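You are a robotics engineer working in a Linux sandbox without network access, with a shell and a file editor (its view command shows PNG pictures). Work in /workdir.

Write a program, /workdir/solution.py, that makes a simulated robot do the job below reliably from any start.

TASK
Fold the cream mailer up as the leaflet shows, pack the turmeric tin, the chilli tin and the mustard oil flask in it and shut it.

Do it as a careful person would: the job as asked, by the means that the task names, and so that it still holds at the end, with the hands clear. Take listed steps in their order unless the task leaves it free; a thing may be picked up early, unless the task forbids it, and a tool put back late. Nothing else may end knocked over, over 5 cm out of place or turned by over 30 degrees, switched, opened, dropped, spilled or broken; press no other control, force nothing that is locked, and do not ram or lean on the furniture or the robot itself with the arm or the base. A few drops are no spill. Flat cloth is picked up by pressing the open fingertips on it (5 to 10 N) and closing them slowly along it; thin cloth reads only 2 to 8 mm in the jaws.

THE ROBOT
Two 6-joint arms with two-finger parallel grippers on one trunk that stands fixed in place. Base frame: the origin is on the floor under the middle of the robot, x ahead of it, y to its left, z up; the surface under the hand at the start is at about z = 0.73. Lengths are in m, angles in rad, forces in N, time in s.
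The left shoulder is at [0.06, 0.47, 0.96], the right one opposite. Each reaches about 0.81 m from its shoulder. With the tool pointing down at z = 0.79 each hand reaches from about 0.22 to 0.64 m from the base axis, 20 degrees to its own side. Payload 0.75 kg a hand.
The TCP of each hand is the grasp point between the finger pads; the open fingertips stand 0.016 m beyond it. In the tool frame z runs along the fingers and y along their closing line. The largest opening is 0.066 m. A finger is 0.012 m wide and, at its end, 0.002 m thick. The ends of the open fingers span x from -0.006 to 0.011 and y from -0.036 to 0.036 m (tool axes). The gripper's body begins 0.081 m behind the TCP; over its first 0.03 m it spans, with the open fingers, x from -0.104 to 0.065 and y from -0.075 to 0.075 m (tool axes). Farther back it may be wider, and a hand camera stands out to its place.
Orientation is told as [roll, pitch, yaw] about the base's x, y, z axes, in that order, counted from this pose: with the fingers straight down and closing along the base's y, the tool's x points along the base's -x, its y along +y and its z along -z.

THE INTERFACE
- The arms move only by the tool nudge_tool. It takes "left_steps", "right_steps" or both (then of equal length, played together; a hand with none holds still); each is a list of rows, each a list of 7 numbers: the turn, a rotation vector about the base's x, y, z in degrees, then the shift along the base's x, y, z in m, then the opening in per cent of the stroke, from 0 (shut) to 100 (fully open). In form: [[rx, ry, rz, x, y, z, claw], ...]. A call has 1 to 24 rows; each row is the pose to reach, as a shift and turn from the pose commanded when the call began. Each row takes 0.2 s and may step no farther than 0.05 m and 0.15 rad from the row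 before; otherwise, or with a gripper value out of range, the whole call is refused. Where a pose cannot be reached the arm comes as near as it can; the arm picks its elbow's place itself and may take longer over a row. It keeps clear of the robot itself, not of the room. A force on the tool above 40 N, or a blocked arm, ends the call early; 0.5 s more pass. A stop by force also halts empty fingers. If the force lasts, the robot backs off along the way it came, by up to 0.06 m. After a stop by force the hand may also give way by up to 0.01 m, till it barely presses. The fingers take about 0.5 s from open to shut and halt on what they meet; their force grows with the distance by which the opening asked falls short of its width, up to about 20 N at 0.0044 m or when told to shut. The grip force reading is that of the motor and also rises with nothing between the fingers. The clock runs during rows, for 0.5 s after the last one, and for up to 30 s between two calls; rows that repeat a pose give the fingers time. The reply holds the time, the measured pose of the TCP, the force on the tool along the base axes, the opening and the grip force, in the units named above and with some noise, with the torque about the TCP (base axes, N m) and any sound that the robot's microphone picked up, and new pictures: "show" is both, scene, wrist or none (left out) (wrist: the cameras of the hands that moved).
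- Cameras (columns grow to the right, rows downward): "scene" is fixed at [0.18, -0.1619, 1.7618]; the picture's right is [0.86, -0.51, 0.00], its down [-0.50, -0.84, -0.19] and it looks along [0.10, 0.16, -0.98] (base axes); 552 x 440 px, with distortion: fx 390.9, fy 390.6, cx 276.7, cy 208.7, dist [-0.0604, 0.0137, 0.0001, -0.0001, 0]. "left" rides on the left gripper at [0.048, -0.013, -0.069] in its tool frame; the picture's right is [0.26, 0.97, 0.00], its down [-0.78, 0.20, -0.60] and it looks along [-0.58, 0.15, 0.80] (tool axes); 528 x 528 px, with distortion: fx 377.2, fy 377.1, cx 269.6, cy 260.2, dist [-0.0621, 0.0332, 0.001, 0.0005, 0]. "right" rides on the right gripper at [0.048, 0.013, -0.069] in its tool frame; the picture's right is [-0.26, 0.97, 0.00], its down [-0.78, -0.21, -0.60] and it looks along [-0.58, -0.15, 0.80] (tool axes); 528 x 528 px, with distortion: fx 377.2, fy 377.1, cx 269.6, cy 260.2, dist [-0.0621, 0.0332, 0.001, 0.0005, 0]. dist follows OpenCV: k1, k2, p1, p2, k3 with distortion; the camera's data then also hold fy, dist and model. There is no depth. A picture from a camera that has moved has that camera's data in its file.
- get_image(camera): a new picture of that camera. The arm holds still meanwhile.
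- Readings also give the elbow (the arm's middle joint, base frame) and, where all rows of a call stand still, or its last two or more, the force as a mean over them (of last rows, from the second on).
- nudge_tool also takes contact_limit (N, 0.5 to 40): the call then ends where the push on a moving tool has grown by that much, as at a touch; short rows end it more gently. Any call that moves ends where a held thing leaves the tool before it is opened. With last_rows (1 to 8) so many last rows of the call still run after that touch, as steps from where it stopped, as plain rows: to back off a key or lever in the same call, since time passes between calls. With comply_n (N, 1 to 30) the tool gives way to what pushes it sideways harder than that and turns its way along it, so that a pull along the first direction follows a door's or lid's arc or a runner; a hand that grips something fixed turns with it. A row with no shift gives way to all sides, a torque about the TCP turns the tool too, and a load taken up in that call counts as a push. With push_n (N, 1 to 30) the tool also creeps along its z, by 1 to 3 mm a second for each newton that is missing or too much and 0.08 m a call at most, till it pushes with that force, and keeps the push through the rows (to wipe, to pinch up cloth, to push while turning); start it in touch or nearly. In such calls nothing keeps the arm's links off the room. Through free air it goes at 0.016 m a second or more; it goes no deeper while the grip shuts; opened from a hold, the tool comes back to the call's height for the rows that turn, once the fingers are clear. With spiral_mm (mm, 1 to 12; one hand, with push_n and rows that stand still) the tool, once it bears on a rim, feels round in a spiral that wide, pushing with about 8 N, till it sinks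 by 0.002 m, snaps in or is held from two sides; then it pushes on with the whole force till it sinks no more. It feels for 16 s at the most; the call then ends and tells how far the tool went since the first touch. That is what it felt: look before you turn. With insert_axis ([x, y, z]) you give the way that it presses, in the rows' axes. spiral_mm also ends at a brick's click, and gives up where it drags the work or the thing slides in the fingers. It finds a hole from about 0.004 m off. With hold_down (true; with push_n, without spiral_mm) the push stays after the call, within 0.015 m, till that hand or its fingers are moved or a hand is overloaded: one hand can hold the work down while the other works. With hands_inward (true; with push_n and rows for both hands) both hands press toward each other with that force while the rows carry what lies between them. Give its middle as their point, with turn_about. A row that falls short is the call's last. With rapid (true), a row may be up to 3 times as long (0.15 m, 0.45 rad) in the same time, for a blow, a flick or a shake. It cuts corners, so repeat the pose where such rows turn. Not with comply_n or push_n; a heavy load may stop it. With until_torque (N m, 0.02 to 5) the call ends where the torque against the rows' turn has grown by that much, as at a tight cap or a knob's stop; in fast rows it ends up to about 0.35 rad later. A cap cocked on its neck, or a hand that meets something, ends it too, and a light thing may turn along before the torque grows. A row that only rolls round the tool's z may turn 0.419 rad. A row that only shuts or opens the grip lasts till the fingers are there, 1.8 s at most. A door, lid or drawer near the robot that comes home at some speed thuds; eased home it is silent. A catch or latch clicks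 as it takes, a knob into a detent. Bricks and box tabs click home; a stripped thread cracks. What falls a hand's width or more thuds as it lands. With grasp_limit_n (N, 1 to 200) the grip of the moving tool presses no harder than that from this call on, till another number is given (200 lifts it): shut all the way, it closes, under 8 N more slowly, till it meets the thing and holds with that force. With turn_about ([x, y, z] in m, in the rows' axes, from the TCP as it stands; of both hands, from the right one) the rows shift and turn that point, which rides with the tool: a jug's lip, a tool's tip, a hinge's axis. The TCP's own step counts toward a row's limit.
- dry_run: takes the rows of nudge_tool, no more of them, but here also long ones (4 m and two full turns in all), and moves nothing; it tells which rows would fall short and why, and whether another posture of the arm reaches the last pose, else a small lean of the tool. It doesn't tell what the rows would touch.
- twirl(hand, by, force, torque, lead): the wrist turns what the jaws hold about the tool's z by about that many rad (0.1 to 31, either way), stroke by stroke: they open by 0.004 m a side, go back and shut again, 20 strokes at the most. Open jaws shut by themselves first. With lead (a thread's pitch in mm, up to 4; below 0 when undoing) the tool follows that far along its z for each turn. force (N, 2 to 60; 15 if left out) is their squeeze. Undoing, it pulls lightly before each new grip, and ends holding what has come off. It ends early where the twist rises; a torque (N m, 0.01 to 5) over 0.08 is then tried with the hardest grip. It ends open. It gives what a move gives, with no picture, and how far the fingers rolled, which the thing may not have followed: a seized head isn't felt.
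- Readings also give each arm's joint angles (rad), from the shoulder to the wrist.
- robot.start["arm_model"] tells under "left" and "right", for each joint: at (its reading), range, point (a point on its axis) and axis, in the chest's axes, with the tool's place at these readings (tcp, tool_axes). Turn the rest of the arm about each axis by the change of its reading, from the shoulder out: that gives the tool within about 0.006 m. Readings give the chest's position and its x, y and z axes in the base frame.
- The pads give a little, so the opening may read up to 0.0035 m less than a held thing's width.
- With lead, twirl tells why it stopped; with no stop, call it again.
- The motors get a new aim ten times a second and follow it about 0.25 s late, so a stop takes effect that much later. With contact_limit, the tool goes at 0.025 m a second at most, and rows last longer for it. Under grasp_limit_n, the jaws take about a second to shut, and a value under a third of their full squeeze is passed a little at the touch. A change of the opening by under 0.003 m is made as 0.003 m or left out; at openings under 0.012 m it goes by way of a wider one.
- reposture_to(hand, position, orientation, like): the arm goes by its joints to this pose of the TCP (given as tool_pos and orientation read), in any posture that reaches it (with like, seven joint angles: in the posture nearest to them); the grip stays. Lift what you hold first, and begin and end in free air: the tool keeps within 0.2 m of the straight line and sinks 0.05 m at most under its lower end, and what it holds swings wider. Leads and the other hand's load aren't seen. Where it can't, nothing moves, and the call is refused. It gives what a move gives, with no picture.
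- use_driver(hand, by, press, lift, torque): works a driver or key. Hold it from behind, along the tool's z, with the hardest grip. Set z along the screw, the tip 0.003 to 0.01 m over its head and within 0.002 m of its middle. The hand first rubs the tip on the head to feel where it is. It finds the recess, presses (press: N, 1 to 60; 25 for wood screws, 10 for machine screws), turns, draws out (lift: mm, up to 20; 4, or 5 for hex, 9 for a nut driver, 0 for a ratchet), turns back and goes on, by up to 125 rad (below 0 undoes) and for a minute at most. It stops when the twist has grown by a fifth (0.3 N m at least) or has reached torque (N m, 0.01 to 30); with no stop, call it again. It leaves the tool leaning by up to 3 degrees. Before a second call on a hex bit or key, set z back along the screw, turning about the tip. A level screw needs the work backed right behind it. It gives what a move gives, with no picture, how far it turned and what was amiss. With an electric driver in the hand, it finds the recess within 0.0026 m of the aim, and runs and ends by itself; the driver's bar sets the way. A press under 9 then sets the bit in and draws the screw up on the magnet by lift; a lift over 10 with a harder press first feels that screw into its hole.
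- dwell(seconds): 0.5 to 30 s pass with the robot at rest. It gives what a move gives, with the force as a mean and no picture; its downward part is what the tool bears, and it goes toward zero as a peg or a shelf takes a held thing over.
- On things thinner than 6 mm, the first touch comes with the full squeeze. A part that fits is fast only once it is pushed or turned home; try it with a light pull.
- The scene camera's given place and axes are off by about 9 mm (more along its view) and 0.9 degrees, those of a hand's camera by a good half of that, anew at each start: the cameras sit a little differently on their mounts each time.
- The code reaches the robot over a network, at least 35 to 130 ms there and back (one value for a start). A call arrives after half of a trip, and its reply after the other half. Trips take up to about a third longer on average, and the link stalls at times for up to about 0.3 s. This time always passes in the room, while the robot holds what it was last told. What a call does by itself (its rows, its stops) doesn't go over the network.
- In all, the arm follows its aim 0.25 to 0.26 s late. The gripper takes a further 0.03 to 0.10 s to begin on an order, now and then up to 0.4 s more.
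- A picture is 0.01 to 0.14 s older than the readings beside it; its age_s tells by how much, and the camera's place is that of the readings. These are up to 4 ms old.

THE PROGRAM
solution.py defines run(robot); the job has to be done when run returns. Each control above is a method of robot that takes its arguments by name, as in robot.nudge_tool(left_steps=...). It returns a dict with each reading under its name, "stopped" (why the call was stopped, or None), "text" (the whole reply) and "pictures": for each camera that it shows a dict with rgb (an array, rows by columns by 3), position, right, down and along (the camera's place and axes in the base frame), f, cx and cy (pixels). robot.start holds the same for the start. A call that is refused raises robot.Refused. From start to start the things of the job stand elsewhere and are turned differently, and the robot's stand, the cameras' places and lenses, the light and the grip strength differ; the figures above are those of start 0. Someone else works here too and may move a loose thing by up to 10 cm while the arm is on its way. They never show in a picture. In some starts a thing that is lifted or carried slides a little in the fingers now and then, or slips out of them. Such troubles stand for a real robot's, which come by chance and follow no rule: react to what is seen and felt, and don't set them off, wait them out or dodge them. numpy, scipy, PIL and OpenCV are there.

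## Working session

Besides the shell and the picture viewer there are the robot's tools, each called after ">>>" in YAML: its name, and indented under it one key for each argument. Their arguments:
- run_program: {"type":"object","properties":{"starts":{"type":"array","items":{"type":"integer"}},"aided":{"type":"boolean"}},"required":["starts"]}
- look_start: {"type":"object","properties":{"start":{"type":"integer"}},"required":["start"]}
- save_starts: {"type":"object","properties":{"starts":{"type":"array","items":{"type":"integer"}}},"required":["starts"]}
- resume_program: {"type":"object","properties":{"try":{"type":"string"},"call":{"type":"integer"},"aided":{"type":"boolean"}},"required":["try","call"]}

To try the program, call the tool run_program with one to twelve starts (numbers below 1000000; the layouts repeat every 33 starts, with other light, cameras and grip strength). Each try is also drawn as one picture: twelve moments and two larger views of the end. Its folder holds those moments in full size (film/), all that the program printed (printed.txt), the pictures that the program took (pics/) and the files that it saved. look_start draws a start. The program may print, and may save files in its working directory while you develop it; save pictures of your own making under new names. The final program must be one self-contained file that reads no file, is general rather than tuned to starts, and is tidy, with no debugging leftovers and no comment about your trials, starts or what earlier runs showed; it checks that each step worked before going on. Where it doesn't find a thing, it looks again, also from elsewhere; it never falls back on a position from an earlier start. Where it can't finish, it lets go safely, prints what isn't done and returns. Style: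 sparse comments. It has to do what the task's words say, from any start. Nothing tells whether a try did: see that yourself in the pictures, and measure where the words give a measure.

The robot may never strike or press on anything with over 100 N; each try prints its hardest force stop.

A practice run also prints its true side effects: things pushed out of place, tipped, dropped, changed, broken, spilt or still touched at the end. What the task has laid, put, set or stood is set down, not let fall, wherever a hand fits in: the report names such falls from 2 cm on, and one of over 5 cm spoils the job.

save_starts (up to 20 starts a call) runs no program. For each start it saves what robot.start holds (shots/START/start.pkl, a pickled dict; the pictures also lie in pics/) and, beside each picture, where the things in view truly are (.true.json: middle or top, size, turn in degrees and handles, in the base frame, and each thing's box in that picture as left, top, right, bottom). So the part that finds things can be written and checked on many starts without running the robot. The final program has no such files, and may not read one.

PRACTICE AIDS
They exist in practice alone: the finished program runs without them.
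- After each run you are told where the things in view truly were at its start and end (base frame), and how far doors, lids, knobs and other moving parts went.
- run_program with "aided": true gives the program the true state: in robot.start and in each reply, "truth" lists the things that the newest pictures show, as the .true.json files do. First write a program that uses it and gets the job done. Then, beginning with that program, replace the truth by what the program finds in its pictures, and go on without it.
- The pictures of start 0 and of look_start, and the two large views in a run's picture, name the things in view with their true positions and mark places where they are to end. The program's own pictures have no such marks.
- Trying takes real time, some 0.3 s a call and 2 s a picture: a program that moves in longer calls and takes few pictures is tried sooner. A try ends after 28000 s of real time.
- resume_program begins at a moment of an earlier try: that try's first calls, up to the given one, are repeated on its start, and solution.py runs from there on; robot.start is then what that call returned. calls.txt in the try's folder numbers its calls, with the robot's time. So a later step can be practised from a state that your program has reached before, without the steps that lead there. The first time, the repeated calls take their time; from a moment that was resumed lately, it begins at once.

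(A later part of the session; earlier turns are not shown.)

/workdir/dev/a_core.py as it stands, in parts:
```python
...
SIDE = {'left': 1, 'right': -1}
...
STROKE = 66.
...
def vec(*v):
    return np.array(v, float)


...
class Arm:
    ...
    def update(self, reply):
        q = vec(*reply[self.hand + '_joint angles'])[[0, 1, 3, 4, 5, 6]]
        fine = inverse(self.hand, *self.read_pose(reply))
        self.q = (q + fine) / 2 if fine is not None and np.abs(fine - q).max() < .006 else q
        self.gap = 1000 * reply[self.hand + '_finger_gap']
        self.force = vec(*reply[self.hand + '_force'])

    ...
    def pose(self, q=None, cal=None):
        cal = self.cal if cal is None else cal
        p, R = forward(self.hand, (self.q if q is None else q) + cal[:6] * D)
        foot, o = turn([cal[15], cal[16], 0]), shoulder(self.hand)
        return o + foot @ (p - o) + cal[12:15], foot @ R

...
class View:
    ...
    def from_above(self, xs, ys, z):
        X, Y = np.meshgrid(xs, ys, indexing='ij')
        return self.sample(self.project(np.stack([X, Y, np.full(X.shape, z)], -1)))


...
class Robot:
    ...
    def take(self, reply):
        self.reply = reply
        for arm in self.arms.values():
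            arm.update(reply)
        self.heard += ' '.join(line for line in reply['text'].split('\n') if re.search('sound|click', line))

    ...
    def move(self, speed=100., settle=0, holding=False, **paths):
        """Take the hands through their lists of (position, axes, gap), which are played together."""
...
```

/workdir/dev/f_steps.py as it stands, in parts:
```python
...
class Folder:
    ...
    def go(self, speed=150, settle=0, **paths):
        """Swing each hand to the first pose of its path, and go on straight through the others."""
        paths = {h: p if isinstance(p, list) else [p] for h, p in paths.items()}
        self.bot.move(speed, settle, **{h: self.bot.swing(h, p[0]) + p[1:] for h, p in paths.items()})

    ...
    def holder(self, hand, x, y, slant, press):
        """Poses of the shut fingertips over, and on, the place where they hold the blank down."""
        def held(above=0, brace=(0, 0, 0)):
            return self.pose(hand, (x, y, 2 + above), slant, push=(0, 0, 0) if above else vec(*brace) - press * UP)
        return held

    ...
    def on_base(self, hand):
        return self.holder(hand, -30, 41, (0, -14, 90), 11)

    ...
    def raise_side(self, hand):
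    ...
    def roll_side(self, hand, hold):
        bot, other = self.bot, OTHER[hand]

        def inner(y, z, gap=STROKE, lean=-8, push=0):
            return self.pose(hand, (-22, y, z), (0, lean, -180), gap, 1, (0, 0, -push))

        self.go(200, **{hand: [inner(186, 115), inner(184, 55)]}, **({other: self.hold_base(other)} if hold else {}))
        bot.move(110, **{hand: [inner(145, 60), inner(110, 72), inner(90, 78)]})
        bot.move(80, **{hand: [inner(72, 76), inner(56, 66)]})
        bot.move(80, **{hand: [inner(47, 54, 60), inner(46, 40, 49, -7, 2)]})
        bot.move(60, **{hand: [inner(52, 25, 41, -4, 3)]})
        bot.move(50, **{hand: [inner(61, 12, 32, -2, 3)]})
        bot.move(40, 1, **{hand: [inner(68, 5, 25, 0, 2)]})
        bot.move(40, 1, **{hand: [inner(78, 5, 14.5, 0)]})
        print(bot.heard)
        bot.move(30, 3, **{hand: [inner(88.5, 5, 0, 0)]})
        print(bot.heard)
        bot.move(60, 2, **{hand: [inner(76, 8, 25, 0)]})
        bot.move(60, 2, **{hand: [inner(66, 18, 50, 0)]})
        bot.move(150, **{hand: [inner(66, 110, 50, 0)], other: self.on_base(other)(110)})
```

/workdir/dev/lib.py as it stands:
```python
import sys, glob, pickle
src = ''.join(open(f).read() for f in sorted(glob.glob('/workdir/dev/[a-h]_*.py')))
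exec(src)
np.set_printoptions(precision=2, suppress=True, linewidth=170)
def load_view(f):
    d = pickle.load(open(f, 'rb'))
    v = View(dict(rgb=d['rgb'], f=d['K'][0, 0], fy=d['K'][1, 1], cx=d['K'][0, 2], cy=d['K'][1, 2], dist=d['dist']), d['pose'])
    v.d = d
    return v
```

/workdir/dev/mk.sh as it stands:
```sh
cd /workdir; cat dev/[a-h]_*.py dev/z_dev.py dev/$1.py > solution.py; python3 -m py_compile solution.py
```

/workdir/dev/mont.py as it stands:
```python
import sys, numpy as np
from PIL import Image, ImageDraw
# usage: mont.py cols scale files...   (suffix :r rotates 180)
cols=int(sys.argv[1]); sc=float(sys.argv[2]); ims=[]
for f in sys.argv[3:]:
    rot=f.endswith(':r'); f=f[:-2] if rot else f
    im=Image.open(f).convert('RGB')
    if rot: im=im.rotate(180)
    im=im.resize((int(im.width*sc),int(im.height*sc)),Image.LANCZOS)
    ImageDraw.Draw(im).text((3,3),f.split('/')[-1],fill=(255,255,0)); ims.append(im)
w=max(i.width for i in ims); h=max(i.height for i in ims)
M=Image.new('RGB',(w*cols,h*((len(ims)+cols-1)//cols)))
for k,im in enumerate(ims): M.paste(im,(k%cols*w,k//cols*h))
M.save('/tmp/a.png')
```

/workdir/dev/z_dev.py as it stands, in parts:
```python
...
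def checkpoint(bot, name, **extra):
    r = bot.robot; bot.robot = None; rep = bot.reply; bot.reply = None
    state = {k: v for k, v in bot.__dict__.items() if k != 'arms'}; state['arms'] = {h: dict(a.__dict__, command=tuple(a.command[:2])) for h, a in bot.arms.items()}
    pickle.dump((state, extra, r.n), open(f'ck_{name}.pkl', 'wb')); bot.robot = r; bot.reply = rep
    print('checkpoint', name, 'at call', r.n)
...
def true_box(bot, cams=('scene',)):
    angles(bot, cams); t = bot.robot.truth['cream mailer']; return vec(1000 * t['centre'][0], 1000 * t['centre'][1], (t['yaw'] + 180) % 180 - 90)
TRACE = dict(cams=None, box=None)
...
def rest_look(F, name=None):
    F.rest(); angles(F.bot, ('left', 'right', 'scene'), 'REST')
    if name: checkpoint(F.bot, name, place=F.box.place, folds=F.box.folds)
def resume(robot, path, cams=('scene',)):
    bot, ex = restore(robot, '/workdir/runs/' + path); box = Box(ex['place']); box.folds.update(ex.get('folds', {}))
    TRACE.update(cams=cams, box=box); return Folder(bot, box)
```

>>> resume_program:
  try: "043_start0"
  call: 110
  aided: true

```text
start 0: the program ran to its end; ended at 242 s after 58 calls; force stops 0; side effects: none; picture: runs/046_start0/film.png
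truly, at the start (base frame, m): cream mailer middle [0.348, -0.02, 0.743], turned -90.0 degrees; turmeric tin middle [0.337, 0.279, 0.755], turned 24.0 degrees; cream mailer inside top [0.352, -0.02, 0.744], turned -90.0 degrees; chilli tin middle [0.468, 0.283, 0.755], turned 62.0 degrees; mustard oil flask middle [0.382, -0.343, 0.752], turned 34.0 degrees; cream mailer left inner wall middle [0.348, 0.153, 0.743], turned to -0.0 degrees (shut 90.0, open 0.0); cream mailer left wall top middle [0.348, 0.125, 0.743], turned to -0.0 degrees (shut 90.0, open 0.0); cream mailer left outer wall middle [0.348, 0.097, 0.743], turned to 0.0 degrees (shut 90.0, open 0.0); cream mailer right outer wall middle [0.348, -0.137, 0.743], turned to 0.0 degrees (shut 90.0, open 0.0); cream mailer left front ear middle [0.273, 0.09, 0.743], turned to -0.0 degrees (shut 90.0, open 0.0); cream mailer right wall top middle [0.348, -0.165, 0.743], turned to -0.0 degrees (shut 90.0, open 0.0); cream mailer right front ear middle [0.273, -0.13, 0.743], turned to -0.0 degrees (shut 90.0, open 0.0); cream mailer right inner wall middle [0.348, -0.193, 0.743], turned to -0.0 degrees (shut 90.0, open 0.0); cream mailer right back ear middle [0.423, -0.13, 0.743], turned to 0.0 degrees (shut 90.0, open 0.0); cream mailer left back ear middle [0.423, 0.09, 0.743], turned to 0.0 degrees (shut 90.0, open 0.0); cream mailer front wall middle [0.271, -0.02, 0.743], turned to 0.0 degrees (shut 90.0, open 0.0)
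truly, at the end (base frame, m): cream mailer middle [0.333, -0.025, 0.743], turned -90.0 degrees; turmeric tin middle [0.337, 0.279, 0.755], turned 24.0 degrees; cream mailer inside top [0.337, -0.025, 0.744], turned -90.0 degrees; chilli tin middle [0.468, 0.283, 0.755], turned 62.0 degrees; mustard oil flask middle [0.382, -0.343, 0.752], turned 34.0 degrees; cream mailer left lid wing middle [0.394, 0.076, 0.846], turned to 1.3 degrees (shut 90.0, open 0.0); cream mailer right lid wing middle [0.395, -0.127, 0.846], turned to 1.3 degrees (shut 90.0, open 0.0); cream mailer right inner wall middle [0.334, -0.124, 0.796], turned to 56.6 degrees (shut 90.0, open 0.0); cream mailer right wall top middle [0.334, -0.149, 0.786], turned to 53.0 degrees (shut 90.0, open 0.0); cream mailer right front ear middle [0.303, -0.114, 0.769], turned to 89.1 degrees (shut 90.0, open 0.0); cream mailer right outer wall middle [0.334, -0.133, 0.763], turned to 50.6 degrees (shut 90.0, open 0.0); cream mailer left front ear middle [0.302, 0.063, 0.769], turned to 90.1 degrees (shut 90.0, open 0.0); cream mailer tuck flap middle [0.402, -0.025, 0.917], turned to 0.0 degrees (shut 90.0, open 0.0); cream mailer right back ear middle [0.365, -0.115, 0.769], turned to 87.0 degrees (shut 90.0, open 0.0); cream mailer left back ear middle [0.365, 0.061, 0.769], turned to 94.8 degrees (shut 90.0, open 0.0); cream mailer left wall top middle [0.333, 0.12, 0.743], turned to -0.1 degrees (shut 90.0, open 0.0)
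truly, parts that move: cream mailer left inner wall turns from 90 (shut) to 0 (open) degrees: -0 at the start, -0 to 0.1 on the way, 0.1 at the end; cream mailer left wall top turns from 90 (shut) to 0 (open) degrees: -0 at the start, -0.1 to -0 on the way, -0.1 at the end; cream mailer left outer wall turns from 90 (shut) to 0 (open) degrees: 0 at the start, 0 to 0.1 on the way, 0 at the end; cream mailer right outer wall turns from 90 (shut) to 0 (open) degrees: 0 at the start, 0 to 90.7 on the way, 50.6 at the end; cream mailer left front ear turns from 90 (shut) to 0 (open) degrees: -0 at the start, -0 to 91.4 on the way, 90.1 at the end; cream mailer right wall top turns from 90 (shut) to 0 (open) degrees: -0 at the start, -0 to 97.5 on the way, 53 at the end; cream mailer right front ear turns from 90 (shut) to 0 (open) degrees: -0 at the start, -0 to 92.5 on the way, 89.1 at the end; cream mailer right inner wall turns from 90 (shut) to 0 (open) degrees: -0 at the start, -0 to 107.5 on the way, 56.6 at the end
BW': 83.7, 'FW': 84.5, 'LBE': 94.9, 'LFE': 91.3, 'RFE': 90.4, 'RIW': 8.7, 'RLW': 1.3, 'ROW': 90.5, 'RWT': 62.8}
roll_side t220 L [-31,42,4] g0 F[-1,2,18] R [-22,48,41] g49 F[-2,-4,2]  [136] box [0.335, -0.02, 0.743] -91.0 0 {'BW': 83.9, 'FW': 84.5, 'LBE': 94.9, 'LFE': 91.3, 'RFE': 92.5, 'RIW': 17.4, 'RLW': 1.3, 'ROW': 90.7, 'RWT': 91.3}
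roll_side t221 L [-31,42,4] g0 F[-1,2,18] R [-22,53,24] g41 F[-2,-3,2]  [139] box [0.335, -0.02, 0.743] -91.0 0 {'BW': 84.6, 'FW': 84.7, 'LBE': 94.9, 'LFE': 91.3, 'RFE': 90.7, 'RIW': 37.6, 'RLW': 1.3, 'ROW': 89.3, 'RWT': 94.9}
roll_side t222 L [-31,42,4] g0 F[0,1,18] R [-22,63,11] g30 F[-2,-3,3]  [142] box [0.335, -0.02, 0.743] -91.0 0 {'BW': 85.0, 'FW': 85.1, 'LBE': 94.9, 'LFE': 91.3, 'RFE': 90.3, 'RIW': 55.6, 'RLW': 1.3, 'ROW': 89.3, 'RWT': 96.7}
roll_side t223 L [-31,42,4] g0 F[0,1,18] R [-22,69,5] g23 F[-2,-3,1]  [145] box [0.335, -0.02, 0.743] -91.0 0 {'BW': 85.3, 'FW': 85.3, 'LBE': 94.9, 'LFE': 91.3, 'RFE': 89.4, 'RIW': 63.8, 'ROW': 89.1, 'RWT': 97.5}
  NOTE 146 nudge_tool ['stopped in row 2 (right hand): the held thing left the tool; the commanded pose is now the measured one']
roll_side t225 L [-31,42,4] g0 F[0,1,18] R [-21,78,6] g15 F[3,3,-1]  [149] box [0.335, -0.02, 0.743] -91.0 0 {'BW': 84.6, 'FW': 85.3, 'LBE': 94.9, 'LFE': 91.3, 'RFE': 89.3, 'RIW': 94.0, 'RLW': 1.3, 'ROW': 89.2, 'RWT': 78.3}

roll_side t227 L [-31,42,4] g0 F[0,1,20] R [-21,86,6] g5 F[3,5,-1]  [152] box [0.335, -0.02, 0.743] -91.0 0 {'BW': 84.5, 'FW': 85.3, 'LBE': 94.9, 'LFE': 91.3, 'RIW': 107.5, 'RLW': 1.3, 'ROW': 89.8, 'RWT': 72.9}

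roll_side t228 L [-31,42,4] g0 F[0,2,20] R [-21,77,8] g26 F[2,4,-3]  [155] box [0.335, -0.02, 0.743] -91.0 0 {'BW': 84.5, 'FW': 85.3, 'LBE': 94.9, 'LFE': 91.3, 'RIW': 94.0, 'RLW': 1.3, 'ROW': 89.1, 'RWT': 75.9}
roll_side t230 L [-31,42,4] g0 F[1,2,20] R [-22,67,17] g50 F[2,5,-3]  [158] box [0.335, -0.02, 0.743] -91.0 0 {'BW': 84.5, 'FW': 85.3, 'LBE': 94.9, 'LFE': 91.3, 'RIW': 84.3, 'RLW': 1.3, 'ROW': 88.0, 'RWT': 69.4}
roll_side t231 L [-32,41,108] g0 F[0,2,-3] R [-23,69,107] g50 F[0,0,-2]  [161] box [0.333, -0.025, 0.743] -90.0 0 {'BW': 84.3, 'FW': 85.2, 'LBE': 94.8, 'LFE': 90.1, 'LLW': 1.3, 'RFE': 89.1, 'RIW': 56.6, 'RLW': 1.3, 'ROW': 50.6, 'RWT': 53.0}
rest t241 L [-20,137,167] g66 F[2,-2,-2] R [-20,137,168] g64 F[3,1,-2] [163]
REST [168] box [0.333, -0.025, 0.743] -90.0 0 {'LBE': 94.8, 'LFE': 90.1, 'LLW': 1.3, 'RBE': 87.0, 'RFE': 89.1, 'RIW': 56.6, 'RLW': 1.3, 'ROW': 50.6, 'RWT': 53.0}
checkpoint e at call 168
```

```bash
cd /workdir && ls runs/046_start0/pics | grep png | tr '\n' ' '; grep -n "sound\|click" runs/046_start0/calls.txt runs/046_start0/printed.txt | head; tail -30 runs/046_start0/calls.txt | cut -c1-200
```

```text
140_scene.png 141_scene.png 158_scene.png 159_right.png 161_scene.png 162_right.png 164_scene.png 165_right.png 167_scene.png 168_right.png 170_scene.png 171_right.png 173_scene.png 174_right.png 176_scene.png 177_right.png 180_scene.png 181_right.png 183_scene.png 184_right.png 186_scene.png 187_right.png 189_scene.png 190_right.png 192_scene.png 193_right.png 198_left.png 199_right.png 200_scene.png 139 220.7 s get_image
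140 221.6 s nudge_tool
141 221.7 s get_image
142 221.7 s get_image
143 222.7 s nudge_tool
144 222.7 s get_image
145 222.8 s get_image
146 224.7 s nudge_tool
147 225.4 s nudge_tool
148 225.5 s get_image
149 225.5 s get_image
150 227.1 s nudge_tool
151 227.1 s get_image
152 227.2 s get_image
153 228.3 s nudge_tool
154 228.4 s get_image
155 228.4 s get_image
156 229.6 s nudge_tool
157 229.6 s get_image
158 229.7 s get_image
159 231.2 s nudge_tool
160 231.3 s get_image
161 231.3 s get_image
162 236.7 s nudge_tool
163 240.7 s nudge_tool
164 241.4 s reposture_to
165 242.2 s reposture_to
166 242.2 s get_image
167 242.3 s get_image
168 242.3 s get_image
```

```bash
cd /workdir/runs/046_start0/pics && python3 /workdir/dev/mont.py 2 1.2 177_right.png 184_right.png 190_right.png 199_right.png
```

```text
(no output)
```

View /tmp/a.png

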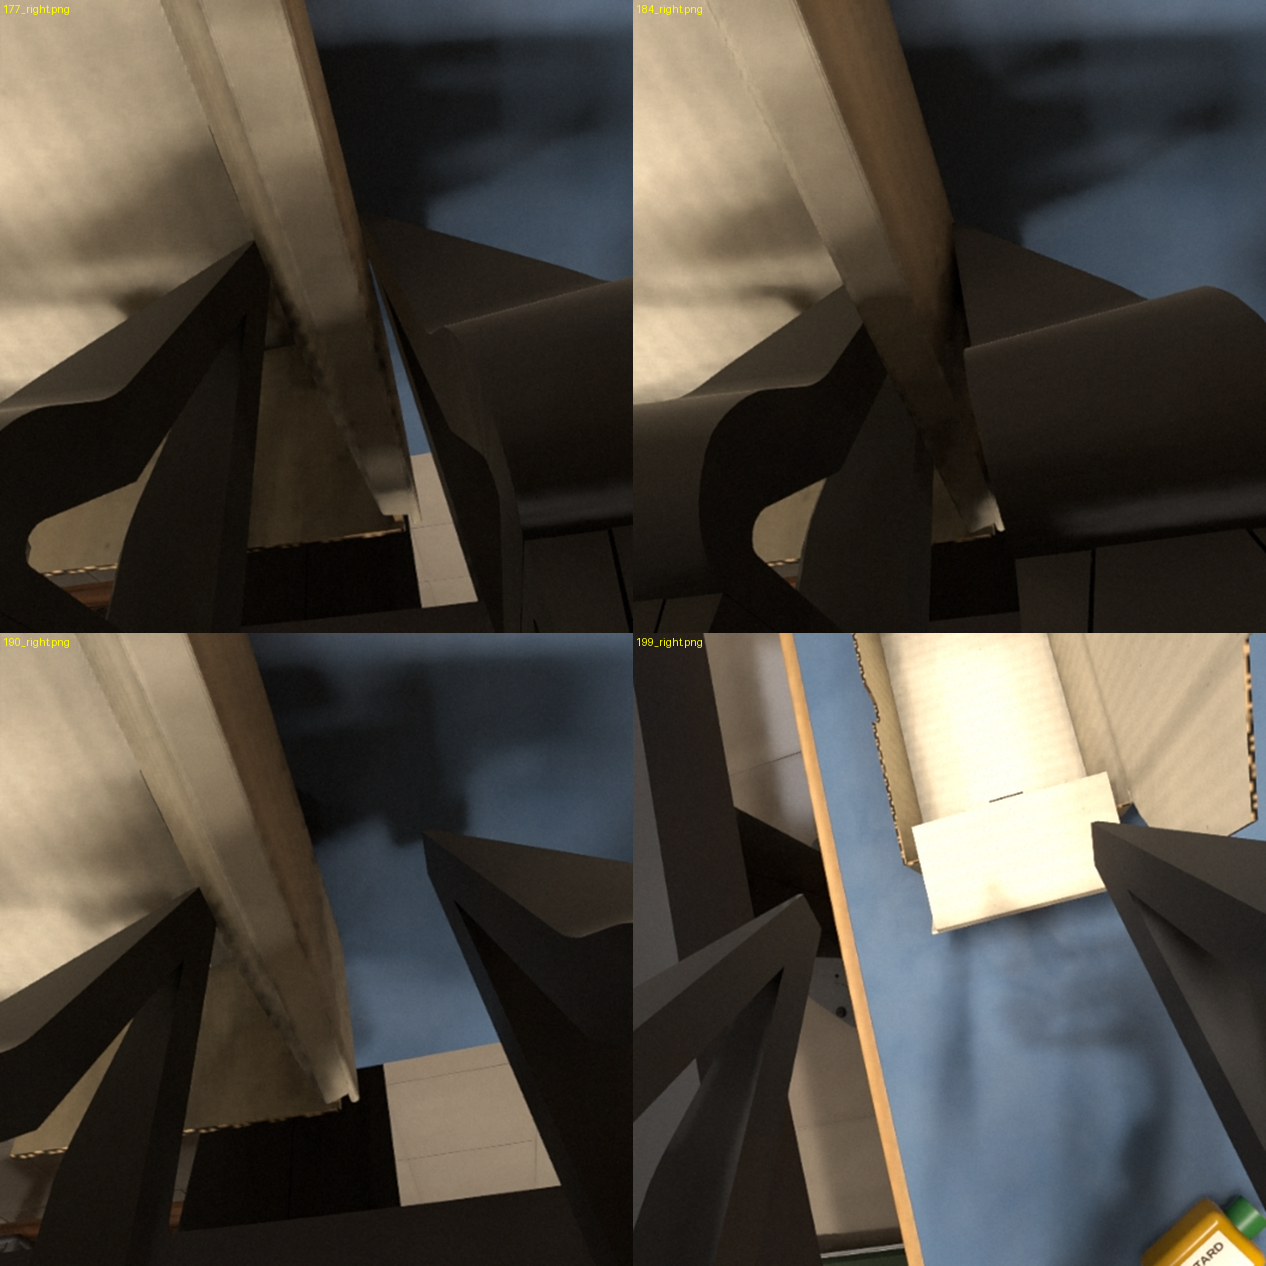

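```bash
cd /workdir && cat > /tmp/z1.py <<'E'
exec(open('/workdir/dev/lib.py').read())
import glob
a=cv2.imread('runs/046_start0/pics/199_right.png')[110:210,260:370]
ims=[cv2.resize(a,(600,545),interpolation=cv2.INTER_CUBIC)]
for f in ['runs/032_start0/views/'+x for x in sorted(__import__('os').listdir('runs/032_start0/views')) if 'scene' not in x][-2:]:
    v=load_view(f); t=v.d['truth'].get('cream mailer'); print(f,t and t['centre'], v.d['cam'])
    s=SIDE[v.d['cam']]; c=vec(335,-19)
    top=v.from_above(c[0]+np.linspace(40,-40,545), c[1]+s*np.linspace(60,210,600), 743.5)
    ims.append(np.clip(top[...,::-1],0,255).astype(np.uint8))
cv2.imwrite('/tmp/a.png',np.hstack(ims))
E
python3 /tmp/z1.py
```

```text
runs/032_start0/views/080_left.pkl [0.334, -0.018, 0.743] left
runs/032_start0/views/081_right.pkl [0.334, -0.018, 0.743] right
```

View /tmp/a.png

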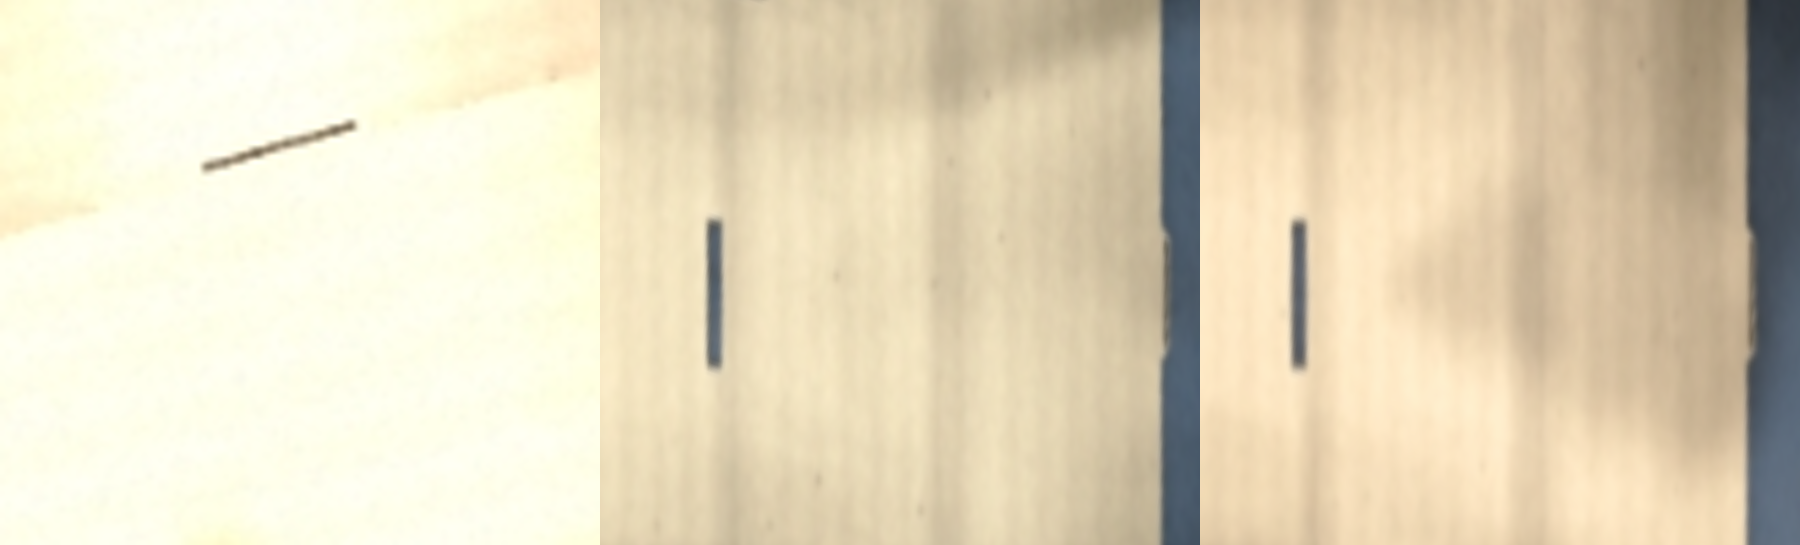

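```bash
cd /workdir && grep checkpoint runs/046_start0/printed.txt; cat > dev/e9.py <<'E'
def run(robot):
    F = resume(robot, '046_start0/ck_r.pkl', [])
    bot, hand = F.bot, 'right'
    def inner(y, z, gap=STROKE, lean=-8, push=0):
        return F.pose(hand, (-22, y, z), (0, lean, -180), gap, 1, (0, 0, -push))
    F.go(200, **{hand: [inner(186, 115), inner(184, 55)]})
    bot.move(110, **{hand: [inner(145, 60), inner(110, 72), inner(90, 78)]})
    bot.move(80, **{hand: [inner(72, 76), inner(56, 66), inner(47, 54, 60), inner(46, 40, 49, -7, 2)]})
    bot.move(60, **{hand: [inner(52, 25, 41, -4, 3), inner(61, 14, 32, -2, 3)]})
    bot.move(40, 1, **{hand: [inner(68, 8, 25, 0, 2)]})
    checkpoint(F.bot, 's', place=F.box.place, folds=F.box.folds)
    TRACE['cams'] = ['right']
    bot.move(30, 3, **{hand: [inner(88.5, 8, 0, 0)]})
    for f in (8, 14, 20, 26):
        bot.move(30, 3, **{hand: [inner(88.5, 7, 0, 0, f)]}); print(bot.heard)
    bot.move(30, 1, **{hand: [inner(88.5, 7, 0, 0)]})
    bot.move(60, 2, **{hand: [inner(76, 8, 25, 0)]})
    bot.move(60, 2, **{hand: [inner(66, 18, 50, 0)]})
    bot.move(150, **{hand: [inner(66, 110, 50, 0)]})
E
sh dev/mk.sh e9
```

```text
checkpoint r at call 124
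checkpoint e at call 168
```

>>> resume_program:
  try: "046_start0"
  call: 124
  aided: true

```text
start 0: the program ran to its end; ended at 234 s after 23 calls; force stops 0; side effects: kit box is still touched; kit box front is still touched; picture: runs/047_start0/film.png
truly, at the start (base frame, m): cream mailer middle [0.348, -0.02, 0.743], turned -90.0 degrees; turmeric tin middle [0.337, 0.279, 0.755], turned 24.0 degrees; cream mailer inside top [0.352, -0.02, 0.744], turned -90.0 degrees; chilli tin middle [0.468, 0.283, 0.755], turned 62.0 degrees; mustard oil flask middle [0.382, -0.343, 0.752], turned 34.0 degrees; cream mailer left inner wall middle [0.348, 0.153, 0.743], turned to -0.0 degrees (shut 90.0, open 0.0); cream mailer left wall top middle [0.348, 0.125, 0.743], turned to -0.0 degrees (shut 90.0, open 0.0); cream mailer left outer wall middle [0.348, 0.097, 0.743], turned to 0.0 degrees (shut 90.0, open 0.0); cream mailer right outer wall middle [0.348, -0.137, 0.743], turned to 0.0 degrees (shut 90.0, open 0.0); cream mailer left front ear middle [0.273, 0.09, 0.743], turned to -0.0 degrees (shut 90.0, open 0.0); cream mailer right wall top middle [0.348, -0.165, 0.743], turned to -0.0 degrees (shut 90.0, open 0.0); cream mailer right front ear middle [0.273, -0.13, 0.743], turned to -0.0 degrees (shut 90.0, open 0.0); cream mailer right inner wall middle [0.348, -0.193, 0.743], turned to -0.0 degrees (shut 90.0, open 0.0); cream mailer right back ear middle [0.423, -0.13, 0.743], turned to 0.0 degrees (shut 90.0, open 0.0); cream mailer left back ear middle [0.423, 0.09, 0.743], turned to 0.0 degrees (shut 90.0, open 0.0); cream mailer front wall middle [0.271, -0.02, 0.743], turned to 0.0 degrees (shut 90.0, open 0.0)
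truly, at the end (base frame, m): cream mailer middle [0.335, -0.02, 0.743], turned -91.0 degrees; turmeric tin middle [0.337, 0.279, 0.755], turned 24.0 degrees; cream mailer inside top [0.339, -0.02, 0.744], turned -91.0 degrees; chilli tin middle [0.468, 0.283, 0.755], turned 62.0 degrees; mustard oil flask middle [0.382, -0.343, 0.752], turned 34.0 degrees; cream mailer left front ear middle [0.306, 0.069, 0.768], turned to 91.3 degrees (shut 90.0, open 0.0); cream mailer front wall middle [0.283, -0.019, 0.769], turned to 87.5 degrees (shut 90.0, open 0.0); cream mailer left back ear middle [0.366, 0.066, 0.768], turned to 94.9 degrees (shut 90.0, open 0.0); cream mailer left outer wall middle [0.336, 0.097, 0.743], turned to 0.1 degrees (shut 90.0, open 0.0); cream mailer right wall top middle [0.334, -0.108, 0.795], turned to 90.7 degrees (shut 90.0, open 0.0); cream mailer right lid wing middle [0.388, -0.122, 0.846], turned to 1.3 degrees (shut 90.0, open 0.0); cream mailer back wall middle [0.387, -0.02, 0.769], turned to 87.7 degrees (shut 90.0, open 0.0); cream mailer right front ear middle [0.304, -0.108, 0.768], turned to 89.4 degrees (shut 90.0, open 0.0); cream mailer left wall top middle [0.337, 0.126, 0.743], turned to -0.1 degrees (shut 90.0, open 0.0); cream mailer right inner wall middle [0.334, -0.106, 0.77], turned to 88.5 degrees (shut 90.0, open 0.0); cream mailer right outer wall middle [0.334, -0.111, 0.769], turned to 89.4 degrees (shut 90.0, open 0.0)
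truly, parts that move: cream mailer left inner wall turns from 90 (shut) to 0 (open) degrees: -0 at the start, -0 to 0.1 on the way, 0.1 at the end; cream mailer left wall top turns from 90 (shut) to 0 (open) degrees: -0 at the start, -0.1 to -0 on the way, -0.1 at the end; cream mailer left outer wall turns from 90 (shut) to 0 (open) degrees: 0 at the start, 0 to 0.1 on the way, 0.1 at the end; cream mailer right outer wall turns from 90 (shut) to 0 (open) degrees: 0 at the start, 0 to 90.8 on the way, 89.4 at the end; cream mailer left front ear turns from 90 (shut) to 0 (open) degrees: -0 at the start, -0 to 91.4 on the way, 91.3 at the end; cream mailer right wall top turns from 90 (shut) to 0 (open) degrees: -0 at the start, -0 to 97.5 on the way, 90.7 at the end; cream mailer right front ear turns from 90 (shut) to 0 (open) degrees: -0 at the start, -0 to 93.6 on the way, 89.4 at the end; cream mailer right inner wall turns from 90 (shut) to 0 (open) degrees: -0 at the start, -0 to 106.5 on the way, 88.5 at the end
2,4] g0 F[-1,3,18] R [-21,183,57] g66 F[1,1,2] [125]
run t217 L [-31,42,4] g0 F[-1,1,17] R [-22,89,77] g66 F[-1,-4,2] [126]
run t219 L [-31,42,4] g0 F[0,2,19] R [-22,48,41] g49 F[-1,-4,3] [127]
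run t220 L [-31,42,4] g0 F[-1,2,18] R [-23,61,13] g32 F[-2,-3,1] [128]
run t221 L [-31,42,4] g0 F[0,2,17] R [-22,68,8] g24 F[-2,-3,1] [129]
checkpoint s at call 129
run t223 L [-31,42,4] g0 F[0,2,18] R [-22,86,9] g5 F[1,2,-4]  [131] box [0.335, -0.02, 0.743] -91.0 0 {'BW': 84.7, 'FW': 85.3, 'LBE': 94.9, 'LFE': 91.3, 'RBE': 89.4, 'RFE': 89.4, 'RIW': 106.5, 'RLW': 1.3, 'ROW': 89.7, 'RWT': 73.8}
run t224 L [-31,42,4] g0 F[0,2,16] R [-22,86,8] g5 F[0,0,19]  [133] box [0.335, -0.02, 0.743] -91.0 0 {'BW': 84.7, 'FW': 85.3, 'LBE': 94.9, 'LFE': 91.3, 'RBE': 89.5, 'RFE': 89.5, 'RIW': 105.3, 'RLW': 1.3, 'ROW': 90.0, 'RWT': 75.1}

run t226 L [-31,42,4] g0 F[-1,2,18] R [-21,86,8] g5 F[0,2,20]  [135] box [0.335, -0.02, 0.743] -91.0 0 {'BW': 84.7, 'FW': 85.3, 'LBE': 94.9, 'LFE': 91.3, 'RBE': 89.5, 'RFE': 89.5, 'RIW': 102.8, 'RLW': 1.3, 'ROW': 89.8, 'RWT': 77.7}

run t228 L [-31,42,4] g0 F[0,1,18] R [-22,86,8] g5 F[1,3,22]  [137] box [0.335, -0.02, 0.743] -91.0 0 {'BW': 84.7, 'FW': 85.3, 'LBE': 94.9, 'LFE': 91.3, 'RBE': 89.4, 'RFE': 89.4, 'RIW': 98.7, 'RLW': 1.3, 'ROW': 89.5, 'RWT': 81.8}

  NOTE 138 nudge_tool ['heard: click']
run t229 L [-31,42,4] g0 F[-1,0,18] R [-21,86,7] g5 F[3,6,22]  [139] box [0.335, -0.02, 0.743] -91.0 0 {'BW': 86.2, 'FW': 86.4, 'LBE': 94.9, 'LFE': 91.3, 'RBE': 89.4, 'RFE': 89.4, 'RIW': 88.9, 'RLW': 1.3, 'ROW': 89.5, 'RWT': 91.7}
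heard: click
run t230 L [-31,42,4] g0 F[0,-1,20] R [-21,86,7] g5 F[-1,-1,1]  [141] box [0.335, -0.02, 0.743] -91.0 0 {'BW': 86.4, 'FW': 86.5, 'LBE': 94.9, 'LFE': 91.3, 'RBE': 89.4, 'RFE': 89.4, 'RIW': 88.5, 'RLW': 1.3, 'ROW': 89.5, 'RWT': 92.0}
run t231 L [-31,42,4] g0 F[1,-1,18] R [-23,78,6] g25 F[0,-2,0]  [143] box [0.335, -0.02, 0.743] -91.0 0 {'BW': 87.6, 'FW': 87.5, 'LBE': 94.9, 'LFE': 91.3, 'RBE': 89.4, 'RFE': 89.4, 'RIW': 88.5, 'RLW': 1.3, 'ROW': 89.4, 'RWT': 90.8}
run t233 L [-31,42,4] g0 F[1,-1,18] R [-22,68,17] g50 F[1,3,-3]  [145] box [0.335, -0.02, 0.743] -91.0 0 {'BW': 87.7, 'FW': 87.5, 'LBE': 94.9, 'LFE': 91.3, 'RBE': 89.4, 'RFE': 89.4, 'RIW': 88.5, 'RLW': 1.3, 'ROW': 89.4, 'RWT': 90.7}
run t234 L [-31,42,4] g0 F[2,0,18] R [-20,67,111] g50 F[-1,0,-3]  [147] box [0.335, -0.02, 0.743] -91.0 0 {'BW': 87.7, 'FW': 87.5, 'LBE': 94.9, 'LFE': 91.3, 'RBE': 89.4, 'RFE': 89.4, 'RIW': 88.5, 'RLW': 1.3, 'ROW': 89.4, 'RWT': 90.7}
```

```bash
cd /workdir && python3 - <<'E'
s=open('dev/f_steps.py').read()
a=s.index("        bot.move(80, **{hand: [inner(72, 76), inner(56, 66)]})")
s=s[:a]+'''        bot.move(80, **{hand: [inner(72, 76), inner(56, 66), inner(47, 54, 60), inner(46, 40, 49, -7, 2)]})
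        bot.move(60, **{hand: [inner(52, 25, 41, -4, 3), inner(61, 14, 32, -2, 3)]})
        bot.move(40, 1, **{hand: inner(68, 8, 25, 0, 2)})
        bot.heard = ''
        bot.move(30, 2, **{hand: inner(88.5, 8, 0, 0)})
        for push in (18, 24, 27, 30):
            if 'click' not in bot.heard:
                bot.move(30, 4, **{hand: inner(88.5, 7, 0, 0, push)})
        bot.move(60, **{hand: [inner(88.5, 8, 0, 0), inner(76, 9, 25, 0), inner(76, 9, 25, 0)]})
        bot.move(150, **{hand: inner(76, 110, 25, 0), other: self.on_base(other)(110)})
        if 'click' in bot.heard:
            self.box.folds.update({f'{hand} {part}': 90 for part in ('outer', 'top', 'inner')})
'''
s=s.replace("self.holder(hand, -30, 41, (0, -14, 90), 11)","self.holder(hand, -28, 41, (0, -14, 90), 11)")
open('dev/f_steps.py','w').write(s)
s=open('dev/a_core.py').read()
s=s.replace("if re.search('sound|click', line))","if line.startswith('heard'))")
open('dev/a_core.py','w').write(s)
E
cat > dev/e9.py <<'E'
def run(robot):
    F = resume(robot, '043_start0/ck_d.pkl', ['scene'])
    F.box.place = true_box(F.bot)
    F.raise_side('left'); F.go(200, left=F.pose('left', (-22, 190, 130), (0, -8, -180), 66), right=F.on_base('right')(110))
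    F.box.place = true_box(F.bot)
    F.raise_side('right'); F.roll_side('right', False); rest_look(F, 'e')
    F.box.place = true_box(F.bot)
    F.roll_side('left', True); rest_look(F, 'f')
E
sh dev/mk.sh e9
```

```text
(no output)
```

>>> resume_program:
  try: "043_start0"
  call: 110
  aided: true

```text
start 0: the program ran to its end; ended at 316 s after 111 calls; force stops 0; side effects: none; picture: runs/048_start0/film.png
truly, at the start (base frame, m): cream mailer middle [0.348, -0.02, 0.743], turned -90.0 degrees; turmeric tin middle [0.337, 0.279, 0.755], turned 24.0 degrees; cream mailer inside top [0.352, -0.02, 0.744], turned -90.0 degrees; chilli tin middle [0.468, 0.283, 0.755], turned 62.0 degrees; mustard oil flask middle [0.382, -0.343, 0.752], turned 34.0 degrees; cream mailer left inner wall middle [0.348, 0.153, 0.743], turned to -0.0 degrees (shut 90.0, open 0.0); cream mailer left wall top middle [0.348, 0.125, 0.743], turned to -0.0 degrees (shut 90.0, open 0.0); cream mailer left outer wall middle [0.348, 0.097, 0.743], turned to 0.0 degrees (shut 90.0, open 0.0); cream mailer right outer wall middle [0.348, -0.137, 0.743], turned to 0.0 degrees (shut 90.0, open 0.0); cream mailer left front ear middle [0.273, 0.09, 0.743], turned to -0.0 degrees (shut 90.0, open 0.0); cream mailer right wall top middle [0.348, -0.165, 0.743], turned to -0.0 degrees (shut 90.0, open 0.0); cream mailer right front ear middle [0.273, -0.13, 0.743], turned to -0.0 degrees (shut 90.0, open 0.0); cream mailer right inner wall middle [0.348, -0.193, 0.743], turned to -0.0 degrees (shut 90.0, open 0.0); cream mailer right back ear middle [0.423, -0.13, 0.743], turned to 0.0 degrees (shut 90.0, open 0.0); cream mailer left back ear middle [0.423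, 0.09, 0.743], turned to 0.0 degrees (shut 90.0, open 0.0); cream mailer front wall middle [0.271, -0.02, 0.743], turned to 0.0 degrees (shut 90.0, open 0.0)
truly, at the end (base frame, m): cream mailer middle [0.33, -0.02, 0.743], turned -92.0 degrees; turmeric tin middle [0.337, 0.279, 0.755], turned 24.0 degrees; cream mailer inside top [0.334, -0.02, 0.744], turned -92.0 degrees; chilli tin middle [0.468, 0.283, 0.755], turned 62.0 degrees; mustard oil flask middle [0.382, -0.343, 0.752], turned 34.0 degrees; cream mailer right lid wing middle [0.379, -0.123, 0.846], turned to 1.2 degrees (shut 90.0, open 0.0); cream mailer left lid wing middle [0.386, 0.08, 0.846], turned to 1.3 degrees (shut 90.0, open 0.0); cream mailer left wall top middle [0.333, 0.069, 0.795], turned to 90.2 degrees (shut 90.0, open 0.0); cream mailer right wall top middle [0.327, -0.108, 0.795], turned to 90.5 degrees (shut 90.0, open 0.0); cream mailer left outer wall middle [0.333, 0.071, 0.769], turned to 89.5 degrees (shut 90.0, open 0.0); cream mailer right outer wall middle [0.327, -0.111, 0.769], turned to 89.5 degrees (shut 90.0, open 0.0); cream mailer left inner wall middle [0.333, 0.066, 0.77], turned to 89.0 degrees (shut 90.0, open 0.0); cream mailer tuck flap middle [0.384, -0.021, 0.918], turned to 0.0 degrees (shut 90.0, open 0.0); cream mailer lid middle [0.383, -0.021, 0.845], turned to -0.2 degrees (shut 90.0, open 0.0); cream mailer front wall middle [0.279, -0.018, 0.769], turned to 89.0 degrees (shut 90.0, open 0.0); cream mailer back wall middle [0.381, -0.021, 0.769], turned to 89.1 degrees (shut 90.0, open 0.0)
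truly, parts that move: cream mailer left inner wall turns from 90 (shut) to 0 (open) degrees: -0 at the start, -0 to 105.4 on the way, 89 at the end; cream mailer left wall top turns from 90 (shut) to 0 (open) degrees: -0 at the start, -0.1 to 102.7 on the way, 90.2 at the end; cream mailer left outer wall turns from 90 (shut) to 0 (open) degrees: 0 at the start, 0 to 90.5 on the way, 89.5 at the end; cream mailer right outer wall turns from 90 (shut) to 0 (open) degrees: 0 at the start, 0 to 90.6 on the way, 89.5 at the end; cream mailer left front ear turns from 90 (shut) to 0 (open) degrees: -0 at the start, -0 to 92 on the way, 89.4 at the end; cream mailer right wall top turns from 90 (shut) to 0 (open) degrees: -0 at the start, -0 to 95.3 on the way, 90.5 at the end; cream mailer right front ear turns from 90 (shut) to 0 (open) degrees: -0 at the start, -0 to 93.1 on the way, 89.4 at the end; cream mailer right inner wall turns from 90 (shut) to 0 (open) degrees: -0 at the start, -0.1 to 106.7 on the way, 88.7 at the end
2,20]  [200] box [0.332, -0.019, 0.743] -91.0 0 {'BW': 88.0, 'FW': 87.7, 'LIW': 5.3, 'LOW': 27.3, 'LWT': 35.5, 'RBE': 89.4, 'RFE': 89.4, 'ROW': 89.5, 'RWT': 90.5}
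roll_side t295 L [-21,92,78] g66 F[-2,5,1] R [-30,43,3] g0 F[-1,-4,20]  [202] box [0.332, -0.019, 0.743] -91.0 0 {'FW': 87.7, 'LBE': 94.8, 'LFE': 91.2, 'LIW': 9.9, 'LLW': 1.3, 'LOW': 66.2, 'LWT': 56.9, 'RBE': 89.4, 'RFE': 89.4, 'ROW': 89.5, 'RWT': 90.5}
roll_side t297 L [-22,48,40] g50 F[-1,5,2] R [-30,43,3] g0 F[0,-4,20]  [204] box [0.332, -0.018, 0.743] -91.0 0 {'BW': 88.0, 'FW': 87.7, 'LBE': 94.8, 'LFE': 91.2, 'LIW': 13.7, 'LOW': 90.5, 'LWT': 95.9, 'RBE': 89.4, 'RFE': 89.4, 'ROW': 89.5, 'RWT': 90.5}
roll_side t298 L [-22,64,12] g30 F[-2,4,2] R [-30,43,3] g0 F[-2,-4,22]  [206] box [0.332, -0.018, 0.743] -91.0 0 {'BW': 88.0, 'FW': 87.7, 'LBE': 93.5, 'LFE': 91.9, 'LIW': 46.8, 'LOW': 90.5, 'LWT': 102.5, 'RBE': 89.4, 'RFE': 89.4, 'ROW': 89.5, 'RWT': 90.5}
roll_side t299 L [-21,69,8] g25 F[-2,4,2] R [-30,43,3] g0 F[-2,-4,21]  [208] box [0.332, -0.018, 0.743] -91.0 0 {'BW': 88.0, 'FW': 87.7, 'LBE': 92.7, 'LFE': 91.7, 'LIW': 55.6, 'LOW': 90.4, 'LWT': 102.3, 'RBE': 89.4, 'RFE': 89.4, 'ROW': 89.5, 'RWT': 90.5}
roll_side t301 L [-21,88,9] g6 F[2,-1,-1] R [-30,43,3] g0 F[-1,-5,20]  [210] box [0.332, -0.018, 0.743] -91.0 0 {'BW': 88.0, 'FW': 87.7, 'LBE': 89.5, 'LFE': 89.5, 'LIW': 105.4, 'LOW': 90.0, 'LWT': 74.9, 'RBE': 89.4, 'RFE': 89.4, 'ROW': 89.5, 'RWT': 90.5}
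  NOTE 211 nudge_tool ['heard: click']
roll_side t303 L [-22,88,2] g5 F[2,-4,17] R [-30,43,3] g0 F[-1,-3,18]  [212] box [0.332, -0.018, 0.743] -91.0 0 {'BW': 88.8, 'FW': 87.7, 'LBE': 89.5, 'LFE': 89.5, 'LIW': 89.7, 'LOW': 89.8, 'LWT': 90.9, 'RBE': 89.4, 'RFE': 89.4, 'ROW': 89.5, 'RWT': 90.5}
roll_side t304 L [-22,82,5] g26 F[-1,0,-2] R [-30,43,3] g0 F[-2,-5,21]  [214] box [0.332, -0.018, 0.743] -91.0 0 {'BW': 88.9, 'FW': 87.7, 'LBE': 89.4, 'LFE': 89.4, 'LIW': 89.0, 'LOW': 89.5, 'LWT': 90.2, 'RBE': 89.4, 'RFE': 89.4, 'ROW': 89.5, 'RWT': 90.5}
roll_side t306 L [-20,77,110] g26 F[0,2,-2] R [-29,40,110] g0 F[0,-1,-2]  [216] box [0.33, -0.02, 0.743] -92.0 0 {'LFE': 89.4, 'LIW': 89.0, 'LLW': 1.3, 'LOW': 89.5, 'LWT': 90.2, 'RFE': 89.4, 'RLW': 1.2, 'ROW': 89.5, 'RWT': 90.5}
rest t316 L [-19,136,168] g66 F[4,-2,-1] R [-19,135,169] g66 F[2,2,-1] [218]
REST [221] box [0.33, -0.02, 0.743] -92.0 0 {'BW': 89.1, 'FW': 89.0, 'LIW': 89.0, 'LLW': 1.3, 'LOW': 89.5, 'LWT': 90.2, 'RBE': 89.4, 'RFE': 89.4, 'RLW': 1.2, 'ROW': 89.5, 'RWT': 90.5}
checkpoint f at call 221
```

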